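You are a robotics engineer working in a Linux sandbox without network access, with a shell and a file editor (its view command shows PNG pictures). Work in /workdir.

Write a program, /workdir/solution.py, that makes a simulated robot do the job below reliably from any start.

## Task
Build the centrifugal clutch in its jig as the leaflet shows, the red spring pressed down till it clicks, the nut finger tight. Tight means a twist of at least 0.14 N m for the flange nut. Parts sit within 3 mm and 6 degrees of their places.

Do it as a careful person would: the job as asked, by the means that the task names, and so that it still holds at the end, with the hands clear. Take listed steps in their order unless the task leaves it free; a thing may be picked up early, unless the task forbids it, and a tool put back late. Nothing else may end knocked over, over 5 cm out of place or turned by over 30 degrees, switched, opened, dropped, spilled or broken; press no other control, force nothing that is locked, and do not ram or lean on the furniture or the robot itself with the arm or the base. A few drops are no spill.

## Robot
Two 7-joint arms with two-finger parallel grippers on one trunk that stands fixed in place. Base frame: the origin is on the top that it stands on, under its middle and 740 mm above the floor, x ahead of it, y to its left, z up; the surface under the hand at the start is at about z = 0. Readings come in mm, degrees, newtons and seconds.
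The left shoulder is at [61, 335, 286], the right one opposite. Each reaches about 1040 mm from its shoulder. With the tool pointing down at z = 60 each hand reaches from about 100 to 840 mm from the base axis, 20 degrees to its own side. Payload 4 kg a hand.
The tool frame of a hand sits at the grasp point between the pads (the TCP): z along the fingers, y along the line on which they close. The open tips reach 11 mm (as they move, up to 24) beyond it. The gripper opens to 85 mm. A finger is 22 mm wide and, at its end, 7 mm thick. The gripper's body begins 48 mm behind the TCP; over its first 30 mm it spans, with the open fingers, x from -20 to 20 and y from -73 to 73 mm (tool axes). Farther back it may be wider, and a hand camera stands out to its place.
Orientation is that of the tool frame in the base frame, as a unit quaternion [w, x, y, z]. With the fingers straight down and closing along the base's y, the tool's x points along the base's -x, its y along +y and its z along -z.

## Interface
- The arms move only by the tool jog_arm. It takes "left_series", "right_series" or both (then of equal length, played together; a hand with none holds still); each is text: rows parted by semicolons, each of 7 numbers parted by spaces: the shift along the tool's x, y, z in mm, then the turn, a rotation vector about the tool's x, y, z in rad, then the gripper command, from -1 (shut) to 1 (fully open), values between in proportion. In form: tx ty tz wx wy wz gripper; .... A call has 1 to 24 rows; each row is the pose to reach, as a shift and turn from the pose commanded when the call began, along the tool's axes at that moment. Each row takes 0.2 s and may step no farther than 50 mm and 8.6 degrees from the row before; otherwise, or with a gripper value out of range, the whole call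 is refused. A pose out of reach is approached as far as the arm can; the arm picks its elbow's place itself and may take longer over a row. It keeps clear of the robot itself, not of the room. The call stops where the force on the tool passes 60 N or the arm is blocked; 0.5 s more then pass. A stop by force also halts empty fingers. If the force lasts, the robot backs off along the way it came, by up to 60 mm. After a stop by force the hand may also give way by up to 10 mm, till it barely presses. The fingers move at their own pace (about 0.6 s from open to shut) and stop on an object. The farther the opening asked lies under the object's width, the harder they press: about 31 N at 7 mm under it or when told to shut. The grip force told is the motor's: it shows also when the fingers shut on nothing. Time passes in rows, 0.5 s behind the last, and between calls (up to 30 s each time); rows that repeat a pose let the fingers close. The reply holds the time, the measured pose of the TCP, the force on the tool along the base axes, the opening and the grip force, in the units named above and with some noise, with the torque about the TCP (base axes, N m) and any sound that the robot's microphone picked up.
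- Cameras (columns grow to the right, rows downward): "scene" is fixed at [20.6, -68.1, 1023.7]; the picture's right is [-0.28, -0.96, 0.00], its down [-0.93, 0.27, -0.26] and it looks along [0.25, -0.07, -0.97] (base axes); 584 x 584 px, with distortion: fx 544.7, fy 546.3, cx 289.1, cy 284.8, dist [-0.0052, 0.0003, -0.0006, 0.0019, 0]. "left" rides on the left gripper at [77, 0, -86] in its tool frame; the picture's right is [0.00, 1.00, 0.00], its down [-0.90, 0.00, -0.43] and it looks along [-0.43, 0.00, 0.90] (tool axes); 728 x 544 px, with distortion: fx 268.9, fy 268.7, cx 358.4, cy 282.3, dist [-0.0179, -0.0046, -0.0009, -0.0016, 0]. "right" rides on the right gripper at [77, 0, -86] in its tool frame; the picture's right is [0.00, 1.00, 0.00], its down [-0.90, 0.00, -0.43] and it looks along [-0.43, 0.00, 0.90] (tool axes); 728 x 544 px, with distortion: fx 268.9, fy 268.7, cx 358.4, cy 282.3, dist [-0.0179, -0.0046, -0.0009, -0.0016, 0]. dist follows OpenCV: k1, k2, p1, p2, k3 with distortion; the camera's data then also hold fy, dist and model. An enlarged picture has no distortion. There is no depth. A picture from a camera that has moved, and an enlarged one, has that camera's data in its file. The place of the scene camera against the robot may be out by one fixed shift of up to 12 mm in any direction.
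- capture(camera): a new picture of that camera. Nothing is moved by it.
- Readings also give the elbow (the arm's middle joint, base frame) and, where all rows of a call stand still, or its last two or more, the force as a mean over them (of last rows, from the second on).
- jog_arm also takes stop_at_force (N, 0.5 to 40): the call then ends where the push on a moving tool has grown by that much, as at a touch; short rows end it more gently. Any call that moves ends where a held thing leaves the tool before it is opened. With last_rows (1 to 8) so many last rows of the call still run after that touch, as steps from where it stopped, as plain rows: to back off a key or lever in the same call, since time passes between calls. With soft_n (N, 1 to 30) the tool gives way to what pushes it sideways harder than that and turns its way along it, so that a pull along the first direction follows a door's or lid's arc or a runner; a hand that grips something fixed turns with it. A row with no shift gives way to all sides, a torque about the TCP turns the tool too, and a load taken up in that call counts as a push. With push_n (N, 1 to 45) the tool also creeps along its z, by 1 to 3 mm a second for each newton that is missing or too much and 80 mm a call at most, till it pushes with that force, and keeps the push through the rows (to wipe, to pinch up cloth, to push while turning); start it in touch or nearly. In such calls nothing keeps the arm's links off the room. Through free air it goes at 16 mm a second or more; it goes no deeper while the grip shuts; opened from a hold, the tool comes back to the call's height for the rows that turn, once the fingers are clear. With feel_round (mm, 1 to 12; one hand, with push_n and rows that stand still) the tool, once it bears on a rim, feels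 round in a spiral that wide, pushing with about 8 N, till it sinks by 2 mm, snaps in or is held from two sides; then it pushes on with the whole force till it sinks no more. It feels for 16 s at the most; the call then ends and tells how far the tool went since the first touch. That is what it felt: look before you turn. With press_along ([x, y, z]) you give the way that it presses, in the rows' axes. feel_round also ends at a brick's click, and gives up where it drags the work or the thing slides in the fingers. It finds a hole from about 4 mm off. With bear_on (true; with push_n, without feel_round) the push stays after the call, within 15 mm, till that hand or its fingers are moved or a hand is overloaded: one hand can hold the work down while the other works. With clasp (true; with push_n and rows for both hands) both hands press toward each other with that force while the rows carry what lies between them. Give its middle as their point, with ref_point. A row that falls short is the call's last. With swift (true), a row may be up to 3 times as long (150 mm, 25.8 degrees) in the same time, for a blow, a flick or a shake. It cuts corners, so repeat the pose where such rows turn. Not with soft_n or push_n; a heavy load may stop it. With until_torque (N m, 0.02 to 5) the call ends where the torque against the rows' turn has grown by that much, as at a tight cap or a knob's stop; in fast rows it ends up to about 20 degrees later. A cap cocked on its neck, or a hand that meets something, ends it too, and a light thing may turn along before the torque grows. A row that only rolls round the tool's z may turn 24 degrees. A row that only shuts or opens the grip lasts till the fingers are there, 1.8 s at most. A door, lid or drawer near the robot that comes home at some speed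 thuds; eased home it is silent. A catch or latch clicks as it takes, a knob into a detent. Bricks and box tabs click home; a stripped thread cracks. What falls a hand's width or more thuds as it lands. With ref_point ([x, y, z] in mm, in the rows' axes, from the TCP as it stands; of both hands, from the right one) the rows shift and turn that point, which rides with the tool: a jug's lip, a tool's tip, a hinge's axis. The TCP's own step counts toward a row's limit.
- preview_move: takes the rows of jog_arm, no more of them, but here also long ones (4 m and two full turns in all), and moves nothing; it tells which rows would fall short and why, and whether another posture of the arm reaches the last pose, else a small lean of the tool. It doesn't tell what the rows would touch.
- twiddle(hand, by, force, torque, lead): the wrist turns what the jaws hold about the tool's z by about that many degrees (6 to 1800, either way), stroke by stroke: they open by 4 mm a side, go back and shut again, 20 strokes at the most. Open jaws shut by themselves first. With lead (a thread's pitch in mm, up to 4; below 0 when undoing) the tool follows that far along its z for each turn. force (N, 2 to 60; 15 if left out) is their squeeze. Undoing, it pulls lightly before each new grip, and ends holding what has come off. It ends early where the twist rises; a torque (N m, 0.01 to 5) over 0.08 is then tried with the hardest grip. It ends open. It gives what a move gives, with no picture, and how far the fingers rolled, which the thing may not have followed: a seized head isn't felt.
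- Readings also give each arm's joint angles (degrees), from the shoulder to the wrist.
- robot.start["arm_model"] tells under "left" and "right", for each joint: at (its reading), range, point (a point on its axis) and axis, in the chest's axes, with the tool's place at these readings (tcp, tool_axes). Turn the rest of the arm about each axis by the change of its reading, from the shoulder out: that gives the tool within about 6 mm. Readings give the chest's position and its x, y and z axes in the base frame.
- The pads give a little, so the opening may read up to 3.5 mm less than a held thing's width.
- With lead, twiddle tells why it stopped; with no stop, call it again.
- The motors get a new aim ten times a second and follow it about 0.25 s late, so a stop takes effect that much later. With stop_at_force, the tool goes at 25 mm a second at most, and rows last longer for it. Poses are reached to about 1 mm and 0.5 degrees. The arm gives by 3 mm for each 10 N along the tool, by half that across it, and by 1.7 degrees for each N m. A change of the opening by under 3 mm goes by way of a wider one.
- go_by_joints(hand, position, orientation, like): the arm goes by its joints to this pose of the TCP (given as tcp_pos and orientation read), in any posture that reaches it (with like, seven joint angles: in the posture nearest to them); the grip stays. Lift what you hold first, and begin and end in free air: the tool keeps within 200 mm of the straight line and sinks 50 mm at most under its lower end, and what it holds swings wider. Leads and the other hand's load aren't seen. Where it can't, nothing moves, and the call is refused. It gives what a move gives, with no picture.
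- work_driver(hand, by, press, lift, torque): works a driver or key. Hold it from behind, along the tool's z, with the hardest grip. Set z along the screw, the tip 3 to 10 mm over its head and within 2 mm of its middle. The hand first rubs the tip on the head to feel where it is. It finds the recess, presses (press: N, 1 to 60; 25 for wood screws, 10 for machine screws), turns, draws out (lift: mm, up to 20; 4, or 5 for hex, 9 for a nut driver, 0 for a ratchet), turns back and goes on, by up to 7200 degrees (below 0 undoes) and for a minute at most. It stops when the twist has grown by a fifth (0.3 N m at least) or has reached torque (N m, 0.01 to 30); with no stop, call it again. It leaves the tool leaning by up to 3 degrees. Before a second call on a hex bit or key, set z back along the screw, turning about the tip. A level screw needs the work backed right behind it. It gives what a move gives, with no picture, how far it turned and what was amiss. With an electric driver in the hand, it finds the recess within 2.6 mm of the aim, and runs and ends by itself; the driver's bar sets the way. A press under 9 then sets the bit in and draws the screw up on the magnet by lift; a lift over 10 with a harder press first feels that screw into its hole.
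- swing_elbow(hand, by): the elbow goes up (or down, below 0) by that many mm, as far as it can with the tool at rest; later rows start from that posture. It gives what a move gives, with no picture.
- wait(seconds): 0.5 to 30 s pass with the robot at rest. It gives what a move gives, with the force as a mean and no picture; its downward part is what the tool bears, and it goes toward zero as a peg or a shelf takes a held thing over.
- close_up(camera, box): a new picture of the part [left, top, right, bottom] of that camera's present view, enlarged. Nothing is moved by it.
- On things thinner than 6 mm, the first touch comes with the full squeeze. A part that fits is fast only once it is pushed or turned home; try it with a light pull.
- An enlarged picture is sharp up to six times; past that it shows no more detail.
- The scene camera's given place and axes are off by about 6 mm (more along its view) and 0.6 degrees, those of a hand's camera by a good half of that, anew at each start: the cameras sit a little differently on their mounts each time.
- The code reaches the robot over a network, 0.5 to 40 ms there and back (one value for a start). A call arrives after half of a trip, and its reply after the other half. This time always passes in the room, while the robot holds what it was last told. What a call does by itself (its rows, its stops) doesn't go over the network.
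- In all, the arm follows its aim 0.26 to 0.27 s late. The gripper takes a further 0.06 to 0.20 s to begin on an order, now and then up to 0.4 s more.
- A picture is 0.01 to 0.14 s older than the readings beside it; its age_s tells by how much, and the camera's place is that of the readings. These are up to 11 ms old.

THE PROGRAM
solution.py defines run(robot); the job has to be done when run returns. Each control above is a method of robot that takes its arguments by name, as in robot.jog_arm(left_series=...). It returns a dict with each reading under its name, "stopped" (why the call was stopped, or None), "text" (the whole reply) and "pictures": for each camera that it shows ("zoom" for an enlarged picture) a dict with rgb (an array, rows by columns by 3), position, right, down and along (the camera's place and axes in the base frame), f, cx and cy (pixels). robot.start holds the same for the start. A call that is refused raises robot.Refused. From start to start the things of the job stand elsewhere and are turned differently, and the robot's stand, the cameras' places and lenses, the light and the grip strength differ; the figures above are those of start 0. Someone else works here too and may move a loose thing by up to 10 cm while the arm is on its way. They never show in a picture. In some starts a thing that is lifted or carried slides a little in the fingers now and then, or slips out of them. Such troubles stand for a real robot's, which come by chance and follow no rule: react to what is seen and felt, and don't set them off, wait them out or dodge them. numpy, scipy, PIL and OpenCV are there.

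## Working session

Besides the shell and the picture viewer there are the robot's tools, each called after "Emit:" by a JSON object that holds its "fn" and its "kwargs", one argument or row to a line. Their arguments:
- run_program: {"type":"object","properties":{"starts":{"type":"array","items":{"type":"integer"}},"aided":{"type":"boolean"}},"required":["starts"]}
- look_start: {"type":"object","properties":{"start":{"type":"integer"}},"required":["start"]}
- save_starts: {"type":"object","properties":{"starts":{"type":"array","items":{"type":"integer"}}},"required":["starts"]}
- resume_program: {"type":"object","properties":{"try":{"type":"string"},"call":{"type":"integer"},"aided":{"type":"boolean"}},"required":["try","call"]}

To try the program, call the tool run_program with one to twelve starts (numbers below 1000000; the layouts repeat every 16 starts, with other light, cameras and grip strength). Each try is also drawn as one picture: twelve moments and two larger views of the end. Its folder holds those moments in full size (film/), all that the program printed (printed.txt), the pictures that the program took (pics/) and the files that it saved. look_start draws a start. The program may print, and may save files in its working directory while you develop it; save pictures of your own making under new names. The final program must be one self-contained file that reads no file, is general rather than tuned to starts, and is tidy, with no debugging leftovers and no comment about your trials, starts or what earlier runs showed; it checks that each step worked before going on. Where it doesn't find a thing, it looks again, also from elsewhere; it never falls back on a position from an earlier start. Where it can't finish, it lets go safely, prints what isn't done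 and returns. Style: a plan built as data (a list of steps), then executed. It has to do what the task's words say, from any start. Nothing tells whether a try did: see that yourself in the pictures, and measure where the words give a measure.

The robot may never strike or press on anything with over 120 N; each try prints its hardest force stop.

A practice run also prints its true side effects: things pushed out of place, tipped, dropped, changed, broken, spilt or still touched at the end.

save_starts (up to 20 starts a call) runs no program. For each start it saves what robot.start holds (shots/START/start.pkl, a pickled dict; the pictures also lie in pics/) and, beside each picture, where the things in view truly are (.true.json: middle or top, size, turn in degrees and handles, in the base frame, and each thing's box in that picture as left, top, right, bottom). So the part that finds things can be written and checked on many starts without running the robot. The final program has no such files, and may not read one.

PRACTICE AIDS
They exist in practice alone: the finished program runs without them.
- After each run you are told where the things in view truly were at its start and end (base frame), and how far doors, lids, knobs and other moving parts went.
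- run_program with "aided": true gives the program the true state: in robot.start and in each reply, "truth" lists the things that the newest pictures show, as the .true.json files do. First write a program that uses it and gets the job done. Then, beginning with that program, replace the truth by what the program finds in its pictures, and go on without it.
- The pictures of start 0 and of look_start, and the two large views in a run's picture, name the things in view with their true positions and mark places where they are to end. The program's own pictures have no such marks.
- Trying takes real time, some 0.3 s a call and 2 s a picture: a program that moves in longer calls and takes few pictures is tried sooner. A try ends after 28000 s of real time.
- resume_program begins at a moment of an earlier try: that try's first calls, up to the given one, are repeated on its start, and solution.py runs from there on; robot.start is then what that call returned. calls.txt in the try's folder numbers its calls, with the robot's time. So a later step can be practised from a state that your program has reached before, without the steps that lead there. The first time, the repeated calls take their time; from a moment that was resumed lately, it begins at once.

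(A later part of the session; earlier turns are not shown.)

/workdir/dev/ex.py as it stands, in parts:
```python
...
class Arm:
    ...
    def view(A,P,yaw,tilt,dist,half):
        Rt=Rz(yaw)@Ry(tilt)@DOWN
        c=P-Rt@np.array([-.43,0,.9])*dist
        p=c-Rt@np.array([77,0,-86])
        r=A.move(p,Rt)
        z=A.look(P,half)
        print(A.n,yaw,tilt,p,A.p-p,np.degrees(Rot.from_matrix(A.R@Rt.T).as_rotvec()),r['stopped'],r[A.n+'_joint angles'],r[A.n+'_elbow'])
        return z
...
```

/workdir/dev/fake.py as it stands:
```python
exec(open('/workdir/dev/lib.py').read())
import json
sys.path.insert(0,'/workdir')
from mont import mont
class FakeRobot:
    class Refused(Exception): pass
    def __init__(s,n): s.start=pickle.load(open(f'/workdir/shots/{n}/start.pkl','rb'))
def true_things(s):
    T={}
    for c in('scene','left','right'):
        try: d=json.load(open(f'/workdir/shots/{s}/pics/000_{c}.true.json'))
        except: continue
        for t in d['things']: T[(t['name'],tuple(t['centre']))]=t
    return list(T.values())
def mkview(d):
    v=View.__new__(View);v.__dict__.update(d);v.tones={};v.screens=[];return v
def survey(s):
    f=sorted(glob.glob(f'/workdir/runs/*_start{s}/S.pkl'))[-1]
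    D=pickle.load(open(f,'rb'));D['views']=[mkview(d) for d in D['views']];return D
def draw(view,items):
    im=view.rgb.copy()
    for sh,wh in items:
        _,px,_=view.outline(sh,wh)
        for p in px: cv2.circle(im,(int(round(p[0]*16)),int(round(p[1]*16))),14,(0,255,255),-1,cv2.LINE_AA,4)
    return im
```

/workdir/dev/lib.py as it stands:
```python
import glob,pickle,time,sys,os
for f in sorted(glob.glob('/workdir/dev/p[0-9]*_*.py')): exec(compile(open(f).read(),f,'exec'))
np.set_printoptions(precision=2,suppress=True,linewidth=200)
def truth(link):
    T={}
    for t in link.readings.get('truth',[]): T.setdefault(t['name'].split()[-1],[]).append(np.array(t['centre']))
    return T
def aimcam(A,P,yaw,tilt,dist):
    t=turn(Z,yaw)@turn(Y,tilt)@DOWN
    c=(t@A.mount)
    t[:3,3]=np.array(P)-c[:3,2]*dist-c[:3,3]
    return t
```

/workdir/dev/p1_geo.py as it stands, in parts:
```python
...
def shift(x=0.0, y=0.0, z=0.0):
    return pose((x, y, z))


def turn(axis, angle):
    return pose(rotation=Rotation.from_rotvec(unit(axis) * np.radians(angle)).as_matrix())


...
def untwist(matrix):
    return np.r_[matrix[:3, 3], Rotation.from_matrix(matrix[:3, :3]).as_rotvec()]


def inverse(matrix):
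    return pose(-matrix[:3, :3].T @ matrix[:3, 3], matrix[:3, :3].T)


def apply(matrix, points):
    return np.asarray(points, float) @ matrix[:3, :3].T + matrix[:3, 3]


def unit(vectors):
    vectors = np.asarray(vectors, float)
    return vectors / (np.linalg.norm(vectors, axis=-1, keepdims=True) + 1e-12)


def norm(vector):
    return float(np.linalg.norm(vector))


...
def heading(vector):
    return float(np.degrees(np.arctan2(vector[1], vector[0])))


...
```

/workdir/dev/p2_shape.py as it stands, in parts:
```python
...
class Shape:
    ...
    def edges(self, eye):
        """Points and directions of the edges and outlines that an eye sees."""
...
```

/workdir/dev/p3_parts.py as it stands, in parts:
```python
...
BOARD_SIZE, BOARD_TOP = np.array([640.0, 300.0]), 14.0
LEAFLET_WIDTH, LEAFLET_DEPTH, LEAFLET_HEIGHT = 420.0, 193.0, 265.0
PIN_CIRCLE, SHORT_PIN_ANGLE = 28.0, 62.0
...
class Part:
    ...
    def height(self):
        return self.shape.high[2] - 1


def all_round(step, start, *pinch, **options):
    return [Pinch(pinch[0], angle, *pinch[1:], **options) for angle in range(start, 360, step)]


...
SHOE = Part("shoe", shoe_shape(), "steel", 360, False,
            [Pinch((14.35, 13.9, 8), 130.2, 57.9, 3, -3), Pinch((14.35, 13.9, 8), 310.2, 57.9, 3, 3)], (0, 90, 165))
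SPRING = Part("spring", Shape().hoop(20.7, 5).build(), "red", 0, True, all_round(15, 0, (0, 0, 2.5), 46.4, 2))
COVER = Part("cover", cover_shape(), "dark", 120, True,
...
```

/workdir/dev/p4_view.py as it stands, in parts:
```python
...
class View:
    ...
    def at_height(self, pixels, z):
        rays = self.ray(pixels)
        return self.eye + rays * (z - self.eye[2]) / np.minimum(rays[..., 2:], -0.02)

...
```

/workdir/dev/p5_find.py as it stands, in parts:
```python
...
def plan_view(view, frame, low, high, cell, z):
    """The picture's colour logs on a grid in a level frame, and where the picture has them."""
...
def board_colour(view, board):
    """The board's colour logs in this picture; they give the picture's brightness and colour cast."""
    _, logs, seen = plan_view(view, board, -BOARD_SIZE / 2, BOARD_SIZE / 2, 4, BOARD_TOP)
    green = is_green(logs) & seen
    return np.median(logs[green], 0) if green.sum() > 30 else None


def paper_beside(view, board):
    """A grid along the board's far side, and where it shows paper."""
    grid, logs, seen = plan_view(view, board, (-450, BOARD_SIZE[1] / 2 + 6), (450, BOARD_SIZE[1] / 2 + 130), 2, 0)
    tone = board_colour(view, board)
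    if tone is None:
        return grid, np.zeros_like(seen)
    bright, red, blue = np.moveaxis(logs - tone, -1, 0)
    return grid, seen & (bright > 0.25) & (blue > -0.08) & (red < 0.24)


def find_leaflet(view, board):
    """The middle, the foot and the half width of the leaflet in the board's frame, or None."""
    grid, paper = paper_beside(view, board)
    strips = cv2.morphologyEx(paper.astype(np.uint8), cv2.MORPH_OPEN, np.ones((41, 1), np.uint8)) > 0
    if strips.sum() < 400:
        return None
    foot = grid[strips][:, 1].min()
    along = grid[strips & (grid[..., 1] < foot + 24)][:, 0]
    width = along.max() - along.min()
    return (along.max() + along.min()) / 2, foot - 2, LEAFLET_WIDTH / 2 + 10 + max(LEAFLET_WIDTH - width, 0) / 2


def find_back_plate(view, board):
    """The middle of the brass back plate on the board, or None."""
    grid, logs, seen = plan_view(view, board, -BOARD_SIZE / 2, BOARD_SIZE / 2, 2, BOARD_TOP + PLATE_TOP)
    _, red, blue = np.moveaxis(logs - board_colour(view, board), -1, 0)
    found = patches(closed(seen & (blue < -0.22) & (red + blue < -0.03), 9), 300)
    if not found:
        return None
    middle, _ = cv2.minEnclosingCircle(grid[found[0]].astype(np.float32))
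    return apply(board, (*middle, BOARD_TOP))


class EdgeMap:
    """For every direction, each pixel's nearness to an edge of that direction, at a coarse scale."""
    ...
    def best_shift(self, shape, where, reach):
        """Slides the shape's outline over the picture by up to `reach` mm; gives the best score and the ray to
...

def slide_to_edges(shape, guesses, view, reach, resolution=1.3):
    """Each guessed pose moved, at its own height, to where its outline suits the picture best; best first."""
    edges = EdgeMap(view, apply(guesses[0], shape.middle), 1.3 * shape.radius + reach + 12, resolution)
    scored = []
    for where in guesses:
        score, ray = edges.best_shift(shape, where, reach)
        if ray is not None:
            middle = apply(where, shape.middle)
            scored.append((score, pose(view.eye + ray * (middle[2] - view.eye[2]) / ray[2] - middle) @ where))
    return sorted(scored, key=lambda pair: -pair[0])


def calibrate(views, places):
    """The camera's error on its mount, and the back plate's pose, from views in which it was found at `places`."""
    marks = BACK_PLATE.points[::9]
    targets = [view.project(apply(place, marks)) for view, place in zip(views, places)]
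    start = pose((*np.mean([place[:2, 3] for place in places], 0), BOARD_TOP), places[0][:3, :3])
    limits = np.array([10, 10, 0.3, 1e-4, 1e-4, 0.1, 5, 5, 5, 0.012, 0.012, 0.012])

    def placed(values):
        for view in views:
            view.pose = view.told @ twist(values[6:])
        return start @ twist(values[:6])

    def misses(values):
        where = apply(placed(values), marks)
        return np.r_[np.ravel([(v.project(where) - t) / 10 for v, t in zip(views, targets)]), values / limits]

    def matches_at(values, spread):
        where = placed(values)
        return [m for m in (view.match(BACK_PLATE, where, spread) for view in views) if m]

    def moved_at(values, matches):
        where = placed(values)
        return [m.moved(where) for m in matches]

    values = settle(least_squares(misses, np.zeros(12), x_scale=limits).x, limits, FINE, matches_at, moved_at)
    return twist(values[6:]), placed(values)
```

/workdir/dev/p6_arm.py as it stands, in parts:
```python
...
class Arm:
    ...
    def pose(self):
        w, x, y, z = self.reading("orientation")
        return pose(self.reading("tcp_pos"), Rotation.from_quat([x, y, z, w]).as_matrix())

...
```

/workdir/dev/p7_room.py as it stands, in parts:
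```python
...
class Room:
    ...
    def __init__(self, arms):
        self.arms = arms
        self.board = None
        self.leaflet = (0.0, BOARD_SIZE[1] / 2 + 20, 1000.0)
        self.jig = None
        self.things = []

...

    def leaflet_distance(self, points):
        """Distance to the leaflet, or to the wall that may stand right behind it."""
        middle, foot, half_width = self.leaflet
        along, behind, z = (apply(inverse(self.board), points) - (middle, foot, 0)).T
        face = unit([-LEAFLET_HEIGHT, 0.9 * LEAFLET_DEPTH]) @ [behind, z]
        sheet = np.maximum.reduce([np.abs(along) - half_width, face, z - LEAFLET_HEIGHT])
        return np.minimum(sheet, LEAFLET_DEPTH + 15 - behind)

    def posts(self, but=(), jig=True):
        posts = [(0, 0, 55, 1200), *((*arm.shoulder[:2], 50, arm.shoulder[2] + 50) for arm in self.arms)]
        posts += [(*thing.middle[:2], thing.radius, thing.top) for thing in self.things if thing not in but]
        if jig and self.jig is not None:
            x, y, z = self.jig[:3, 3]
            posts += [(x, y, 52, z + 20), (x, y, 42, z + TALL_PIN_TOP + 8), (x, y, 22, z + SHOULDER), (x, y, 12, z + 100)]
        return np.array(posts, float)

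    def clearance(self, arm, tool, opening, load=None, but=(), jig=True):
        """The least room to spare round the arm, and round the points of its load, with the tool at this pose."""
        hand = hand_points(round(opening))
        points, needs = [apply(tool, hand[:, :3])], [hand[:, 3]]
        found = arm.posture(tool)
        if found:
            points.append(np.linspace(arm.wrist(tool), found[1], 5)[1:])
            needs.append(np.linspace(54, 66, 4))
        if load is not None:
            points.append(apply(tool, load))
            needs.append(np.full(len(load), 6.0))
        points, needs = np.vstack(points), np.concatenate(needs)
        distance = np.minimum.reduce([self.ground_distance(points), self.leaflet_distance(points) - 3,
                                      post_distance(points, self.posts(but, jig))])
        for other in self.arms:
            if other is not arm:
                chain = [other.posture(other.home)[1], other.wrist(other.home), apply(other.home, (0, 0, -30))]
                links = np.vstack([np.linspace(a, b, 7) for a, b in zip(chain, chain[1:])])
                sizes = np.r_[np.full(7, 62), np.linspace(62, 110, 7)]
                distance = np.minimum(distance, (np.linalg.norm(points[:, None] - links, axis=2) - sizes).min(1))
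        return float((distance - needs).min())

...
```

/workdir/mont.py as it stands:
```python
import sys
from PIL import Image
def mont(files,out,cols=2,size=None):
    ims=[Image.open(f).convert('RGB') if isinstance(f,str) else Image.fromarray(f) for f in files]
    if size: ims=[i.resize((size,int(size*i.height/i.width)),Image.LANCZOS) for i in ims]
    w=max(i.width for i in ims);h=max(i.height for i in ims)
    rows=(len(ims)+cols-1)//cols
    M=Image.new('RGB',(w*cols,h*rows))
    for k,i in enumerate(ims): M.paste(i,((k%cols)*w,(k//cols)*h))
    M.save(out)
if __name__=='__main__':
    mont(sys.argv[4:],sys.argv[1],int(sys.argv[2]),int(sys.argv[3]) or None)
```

View /tmp/m.png

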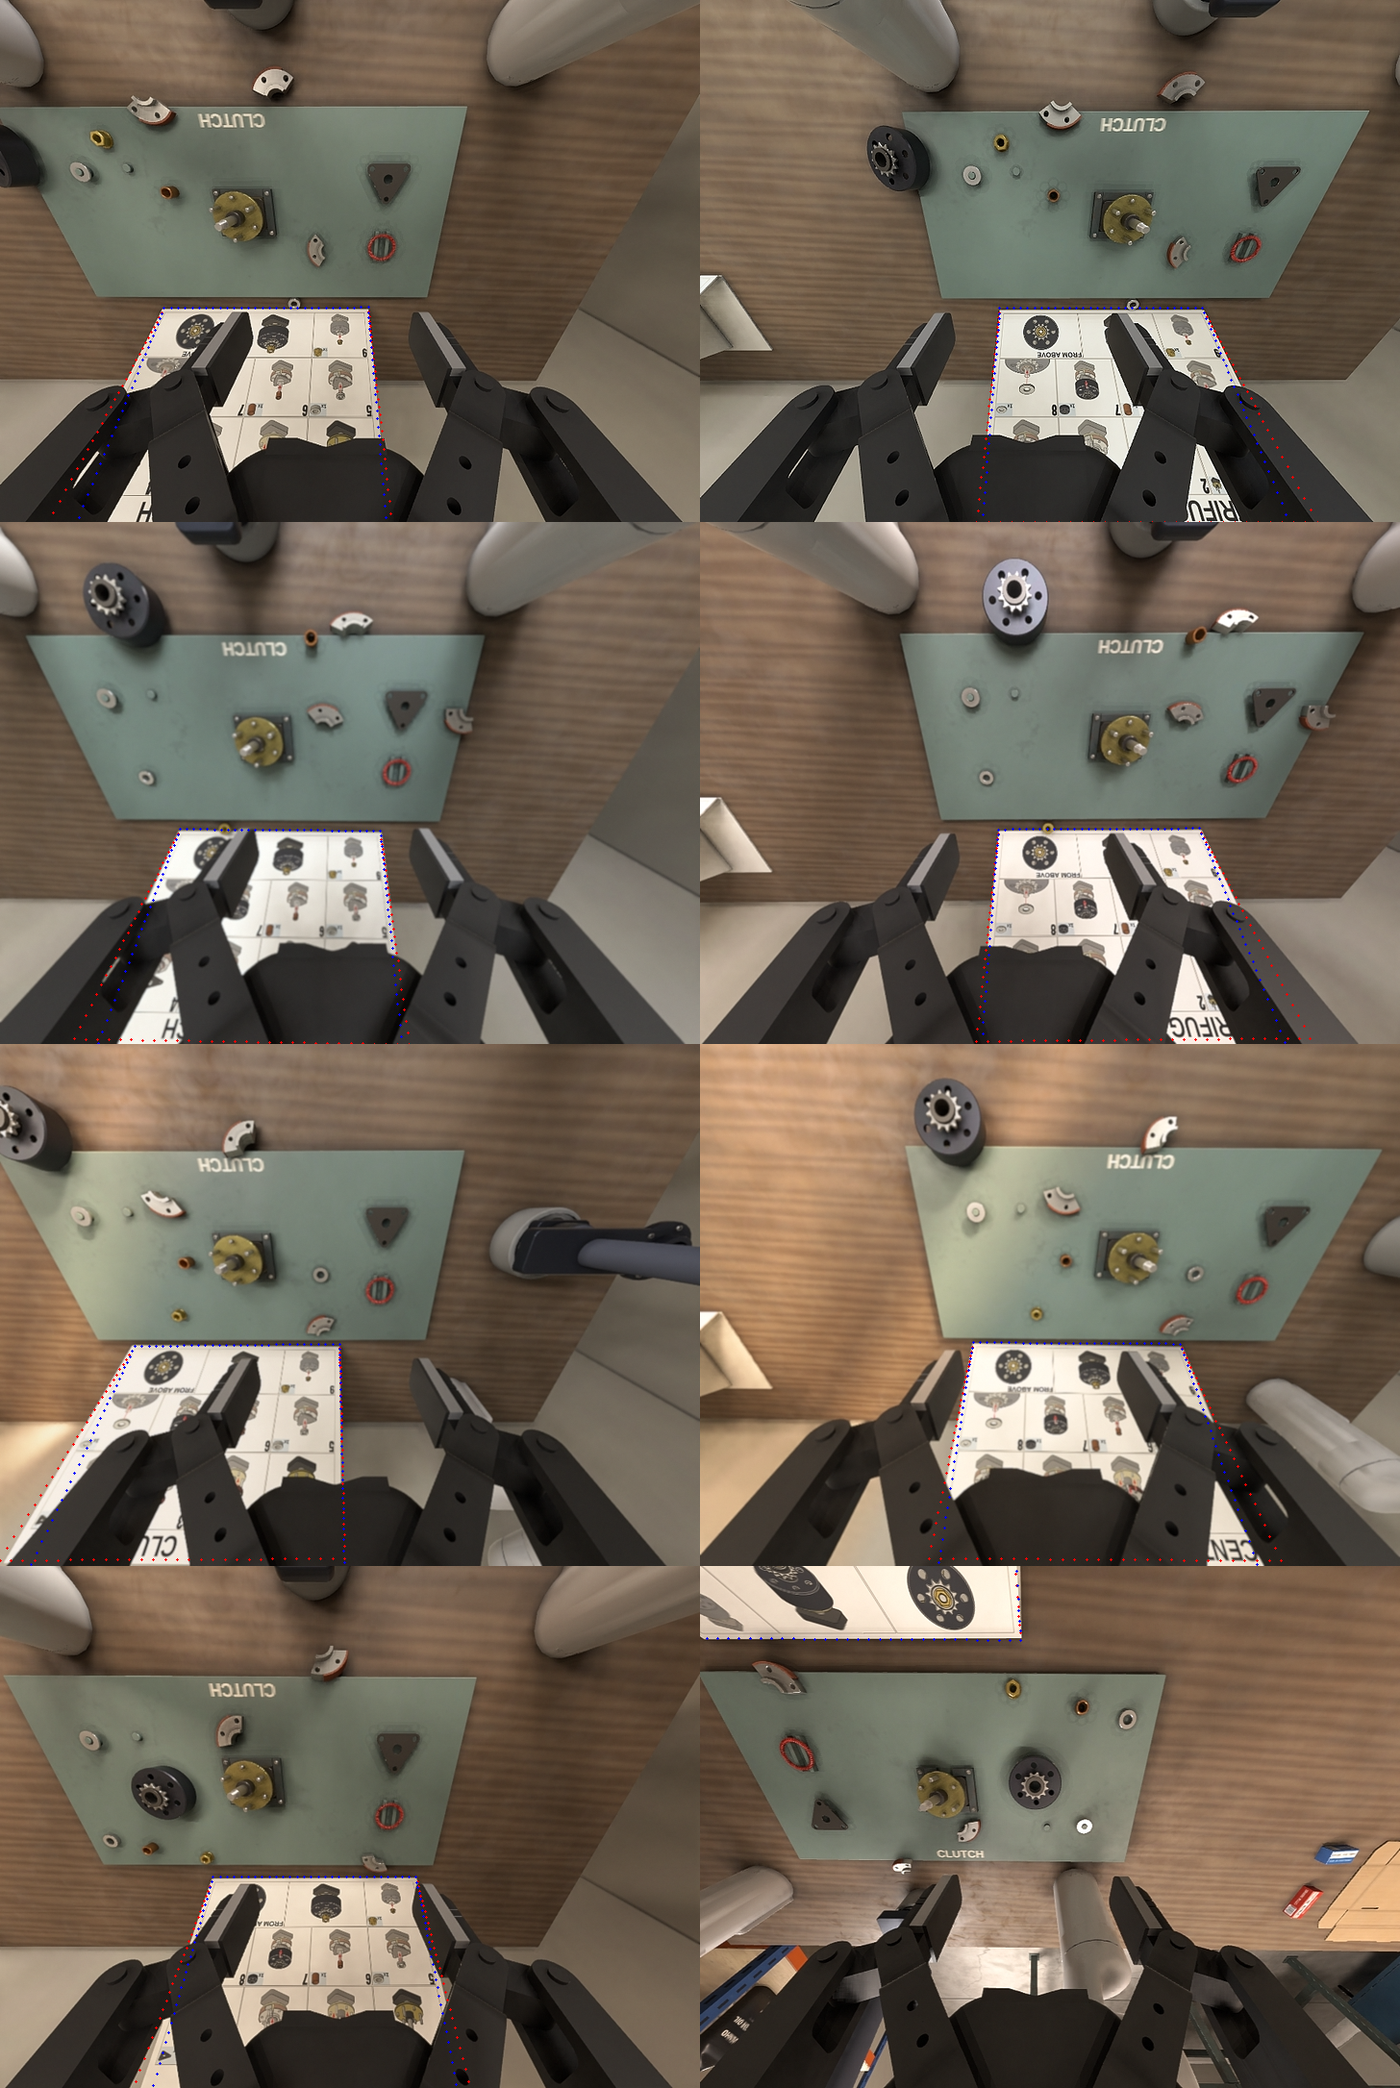

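```bash
cd /workdir; cat > /tmp/a.py <<'EOF'
exec(open('/workdir/dev/fake.py').read())
k=728/700
for s,i,p in ((0,2,(50,380)),(0,5,(600,380)),(2,2,(70,902-522)),(4,2,(400,1420-1044)),(4,5,(60,1422-1044)),(14,2,(60,1946-1566))):
    D=survey(s);v=D['views'][i]
    t=[t for t in true_things(s) if 'leaflet' in t['name']][0]
    P=v.at_height(np.array(p)*k,0)
    print(s,P,apply(inverse(D['board']),P),apply(inverse(D['board']),t['centre']))
EOF
python3 /tmp/a.py
```

```text
0 [ 674.46 -616.78    0.  ] [566.59 394.84  -0.  ] [ -0.1  279.95 133.  ]
0 [679.99 474.32   0.  ] [-524.52  399.53    0.  ] [ -0.1  279.95 133.  ]
2 [ 689.   -561.83    0.  ] [562.08 408.46   0.  ] [  0.19 279.73 133.  ]
4 [147.91 423.34   0.  ] [-302.24  392.02   -0.  ] [ 57.15 265.51 133.  ]
4 [1278.54  437.38    0.  ] [828.36 408.65   0.  ] [ 57.15 265.51 133.  ]
14 [ 674.55 -651.39    0.  ] [550.44 395.41  -0.  ] [-87.8  284.01 133.  ]
```

```bash
cd /workdir; python3 - <<'EOF'
import re
def sub(f,a,b,n=1):
    s=open(f).read(); assert a in s,(f,a); open(f,'w').write(s.replace(a,b,n))
sub('dev/p3_parts.py','LEAFLET_WIDTH, LEAFLET_DEPTH, LEAFLET_HEIGHT = 420.0, 193.0, 265.0','LEAFLET_WIDTH, LEAFLET_HEIGHT, LEAFLET_LEAN, WALL_BEHIND = 420.0, 265.0, 134.0, 212.0')
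sub('dev/p3_parts.py','(0, 90, 165))','(0, 90, -90, 165))')
sub('dev/p3_parts.py','all_round(15, 0, (0, 0, 2.5), 46.4, 2))','all_round(15, 0, (0, 0, 2.5), 46.4, 2, 3))')
s=open('dev/p5_find.py').read()
a=s.index('def paper_beside');b=s.index('def find_back_plate')
s=s[:a]+'''def paper_beside(view, board):
    """A grid along the board's far side, and where it shows paper."""
    grid, logs, seen = plan_view(view, board, (-450, BOARD_SIZE[1] / 2 + 6), (450, BOARD_SIZE[1] / 2 + 100), 1, 0)
    tone = board_colour(view, board)
    if tone is None:
        return grid, np.zeros_like(seen)
    bright, red, blue = np.moveaxis(logs - tone, -1, 0)
    return grid, seen & (bright > 0.25) & (blue > -0.08) & (red < 0.24)


def find_leaflet(view, board):
    """The pose of the middle of the leaflet's foot, or None if the picture doesn't show the whole foot."""
    grid, paper = paper_beside(view, board)
    strips = cv2.morphologyEx(paper.astype(np.uint8), cv2.MORPH_OPEN, np.ones((41, 1), np.uint8)) > 0
    columns = strips.any(1)
    if columns.sum() < 0.7 * LEAFLET_WIDTH:
        return None
    along, foot = grid[columns, 0, 0], grid[0, strips[columns].argmax(1), 1]
    line = (0, np.median(foot))
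    for band in (9, 4, 2):
        near = np.abs(foot - np.polyval(line, along)) < band
        line = np.polyfit(along[near], foot[near], 1)
    if abs(np.ptp(along[near]) - LEAFLET_WIDTH) > 25:
        return None
    middle = (along[near].min() + along[near].max()) / 2
    return board @ shift(middle, np.polyval(line, middle)) @ turn(Z, heading((1, line[0])))


'''+s[b:]
a=s.index('def slide_to_edges');b=s.index('def calibrate')
s=s[:a]+'''def slide_to_edges(shape, guesses, views, reach, resolution=1.3):
    """Each guessed pose moved to where its outline suits the pictures best, with a score; the best first.
    With one picture it keeps its height."""
    point = apply(guesses[0], shape.middle)
    maps = [EdgeMap(view, point, 1.3 * shape.radius + reach + 12, resolution) for view in views]
    scored = []
    for where in guesses:
        scores, rays = zip(*(edges.best_shift(shape, where, reach) for edges in maps))
        if min(scores) > 0:
            middle = apply(where, shape.middle)
            across = [np.eye(3) - np.outer(ray, ray) for ray in rays]
            rows = np.vstack([*across, 0.02 * Z])
            wanted = np.r_[np.ravel([a @ (view.eye - middle) for a, view in zip(across, views)]), 0]
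            move = np.linalg.lstsq(rows, wanted, rcond=None)[0]
            scored.append((np.mean(scores) - 0.03 * norm(rows @ move - wanted), pose(move) @ where))
    return sorted(scored, key=lambda pair: -pair[0])


'''+s[b:]
open('dev/p5_find.py','w').write(s)

sub('dev/p7_room.py','''        self.leaflet = (0.0, BOARD_SIZE[1] / 2 + 20, 1000.0)
''','''        self.leaflet = None
''')
s=open('dev/p7_room.py').read()
a=s.index('    def leaflet_distance');b=s.index('    def posts')
s=s[:a]+'''    def leaflet_distance(self, points):
        """Distance to the leaflet, or to the wall that may stand right behind it."""
        if self.leaflet is None:
            frame, half_width = self.board @ shift(y=BOARD_SIZE[1] / 2 + 25), np.inf
        else:
            frame, half_width = self.leaflet, LEAFLET_WIDTH / 2 + 5
        along, behind, z = apply(inverse(frame), points).T
        face = unit([-LEAFLET_HEIGHT, LEAFLET_LEAN]) @ [behind, z]
        sheet = np.maximum.reduce([np.abs(along) - half_width, face, z - LEAFLET_HEIGHT])
        return np.minimum(sheet - np.minimum(z / 15, 4), WALL_BEHIND - behind)

'''+s[b:]
s=s.replace('self.leaflet_distance(points) - 3','self.leaflet_distance(points)').replace('np.linspace(54, 66, 4)','np.linspace(54, 60, 4)')
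open('dev/p7_room.py','w').write(s)
EOF
cat > /tmp/a.py <<'EOF'
exec(open('/workdir/dev/fake.py').read())
for s in (0,1,2,4,5,6,7,8,9,11,12,13,14):
    D=survey(s)
    t=[t for t in true_things(s) if 'leaflet' in t['name']][0]
    F=pose((*t['centre'][:2],0))@turn(Z,t['yaw'])@shift(y=-96.5)
    out=[]
    for v in (D['views'][2],D['views'][5]):
        v.tool=None
        L=find_leaflet(v,D['board'])
        out.append(None if L is None else (untwist(inverse(F)@L)*[1,1,1,1,1,57])[[0,1,5]])
    print(s,out)
EOF
python3 /tmp/a.py
```

```text
0 [array([ 3.03,  1.95, -0.47]), array([-1.97,  4.03, -0.25])]
1 [array([1.86, 3.73, 0.4 ]), array([-2.63,  2.6 ,  0.01])]
2 [array([2.36, 2.8 , 0.03]), array([-2.14,  2.61, -0.09])]
4 [array([ 4.64,  1.92, -1.33]), None]
5 [array([ 3.94,  2.08, -0.33]), None]
6 [array([ 3.84,  3.62, -0.05]), array([-1.63,  4.61, -0.2 ])]
7 [array([4.74, 4.01, 0.29]), array([-3.23,  1.57,  0.6 ])]
8 [array([ 2.47,  2.67, -0.52]), array([-2.53,  2.49, -0.05])]
9 [array([ 4.23,  3.94, -0.22]), None]
11 [None, array([-1.31,  4.44, -0.32])]
12 [array([-4.79,  2.63,  0.11]), array([-2.37,  0.16, -0.02])]
13 [array([2.01, 3.78, 0.6 ]), array([-2.47,  4.88, -0.32])]
14 [array([2.18, 2.24, 0.17]), array([-2.82,  1.87,  0.34])]
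```

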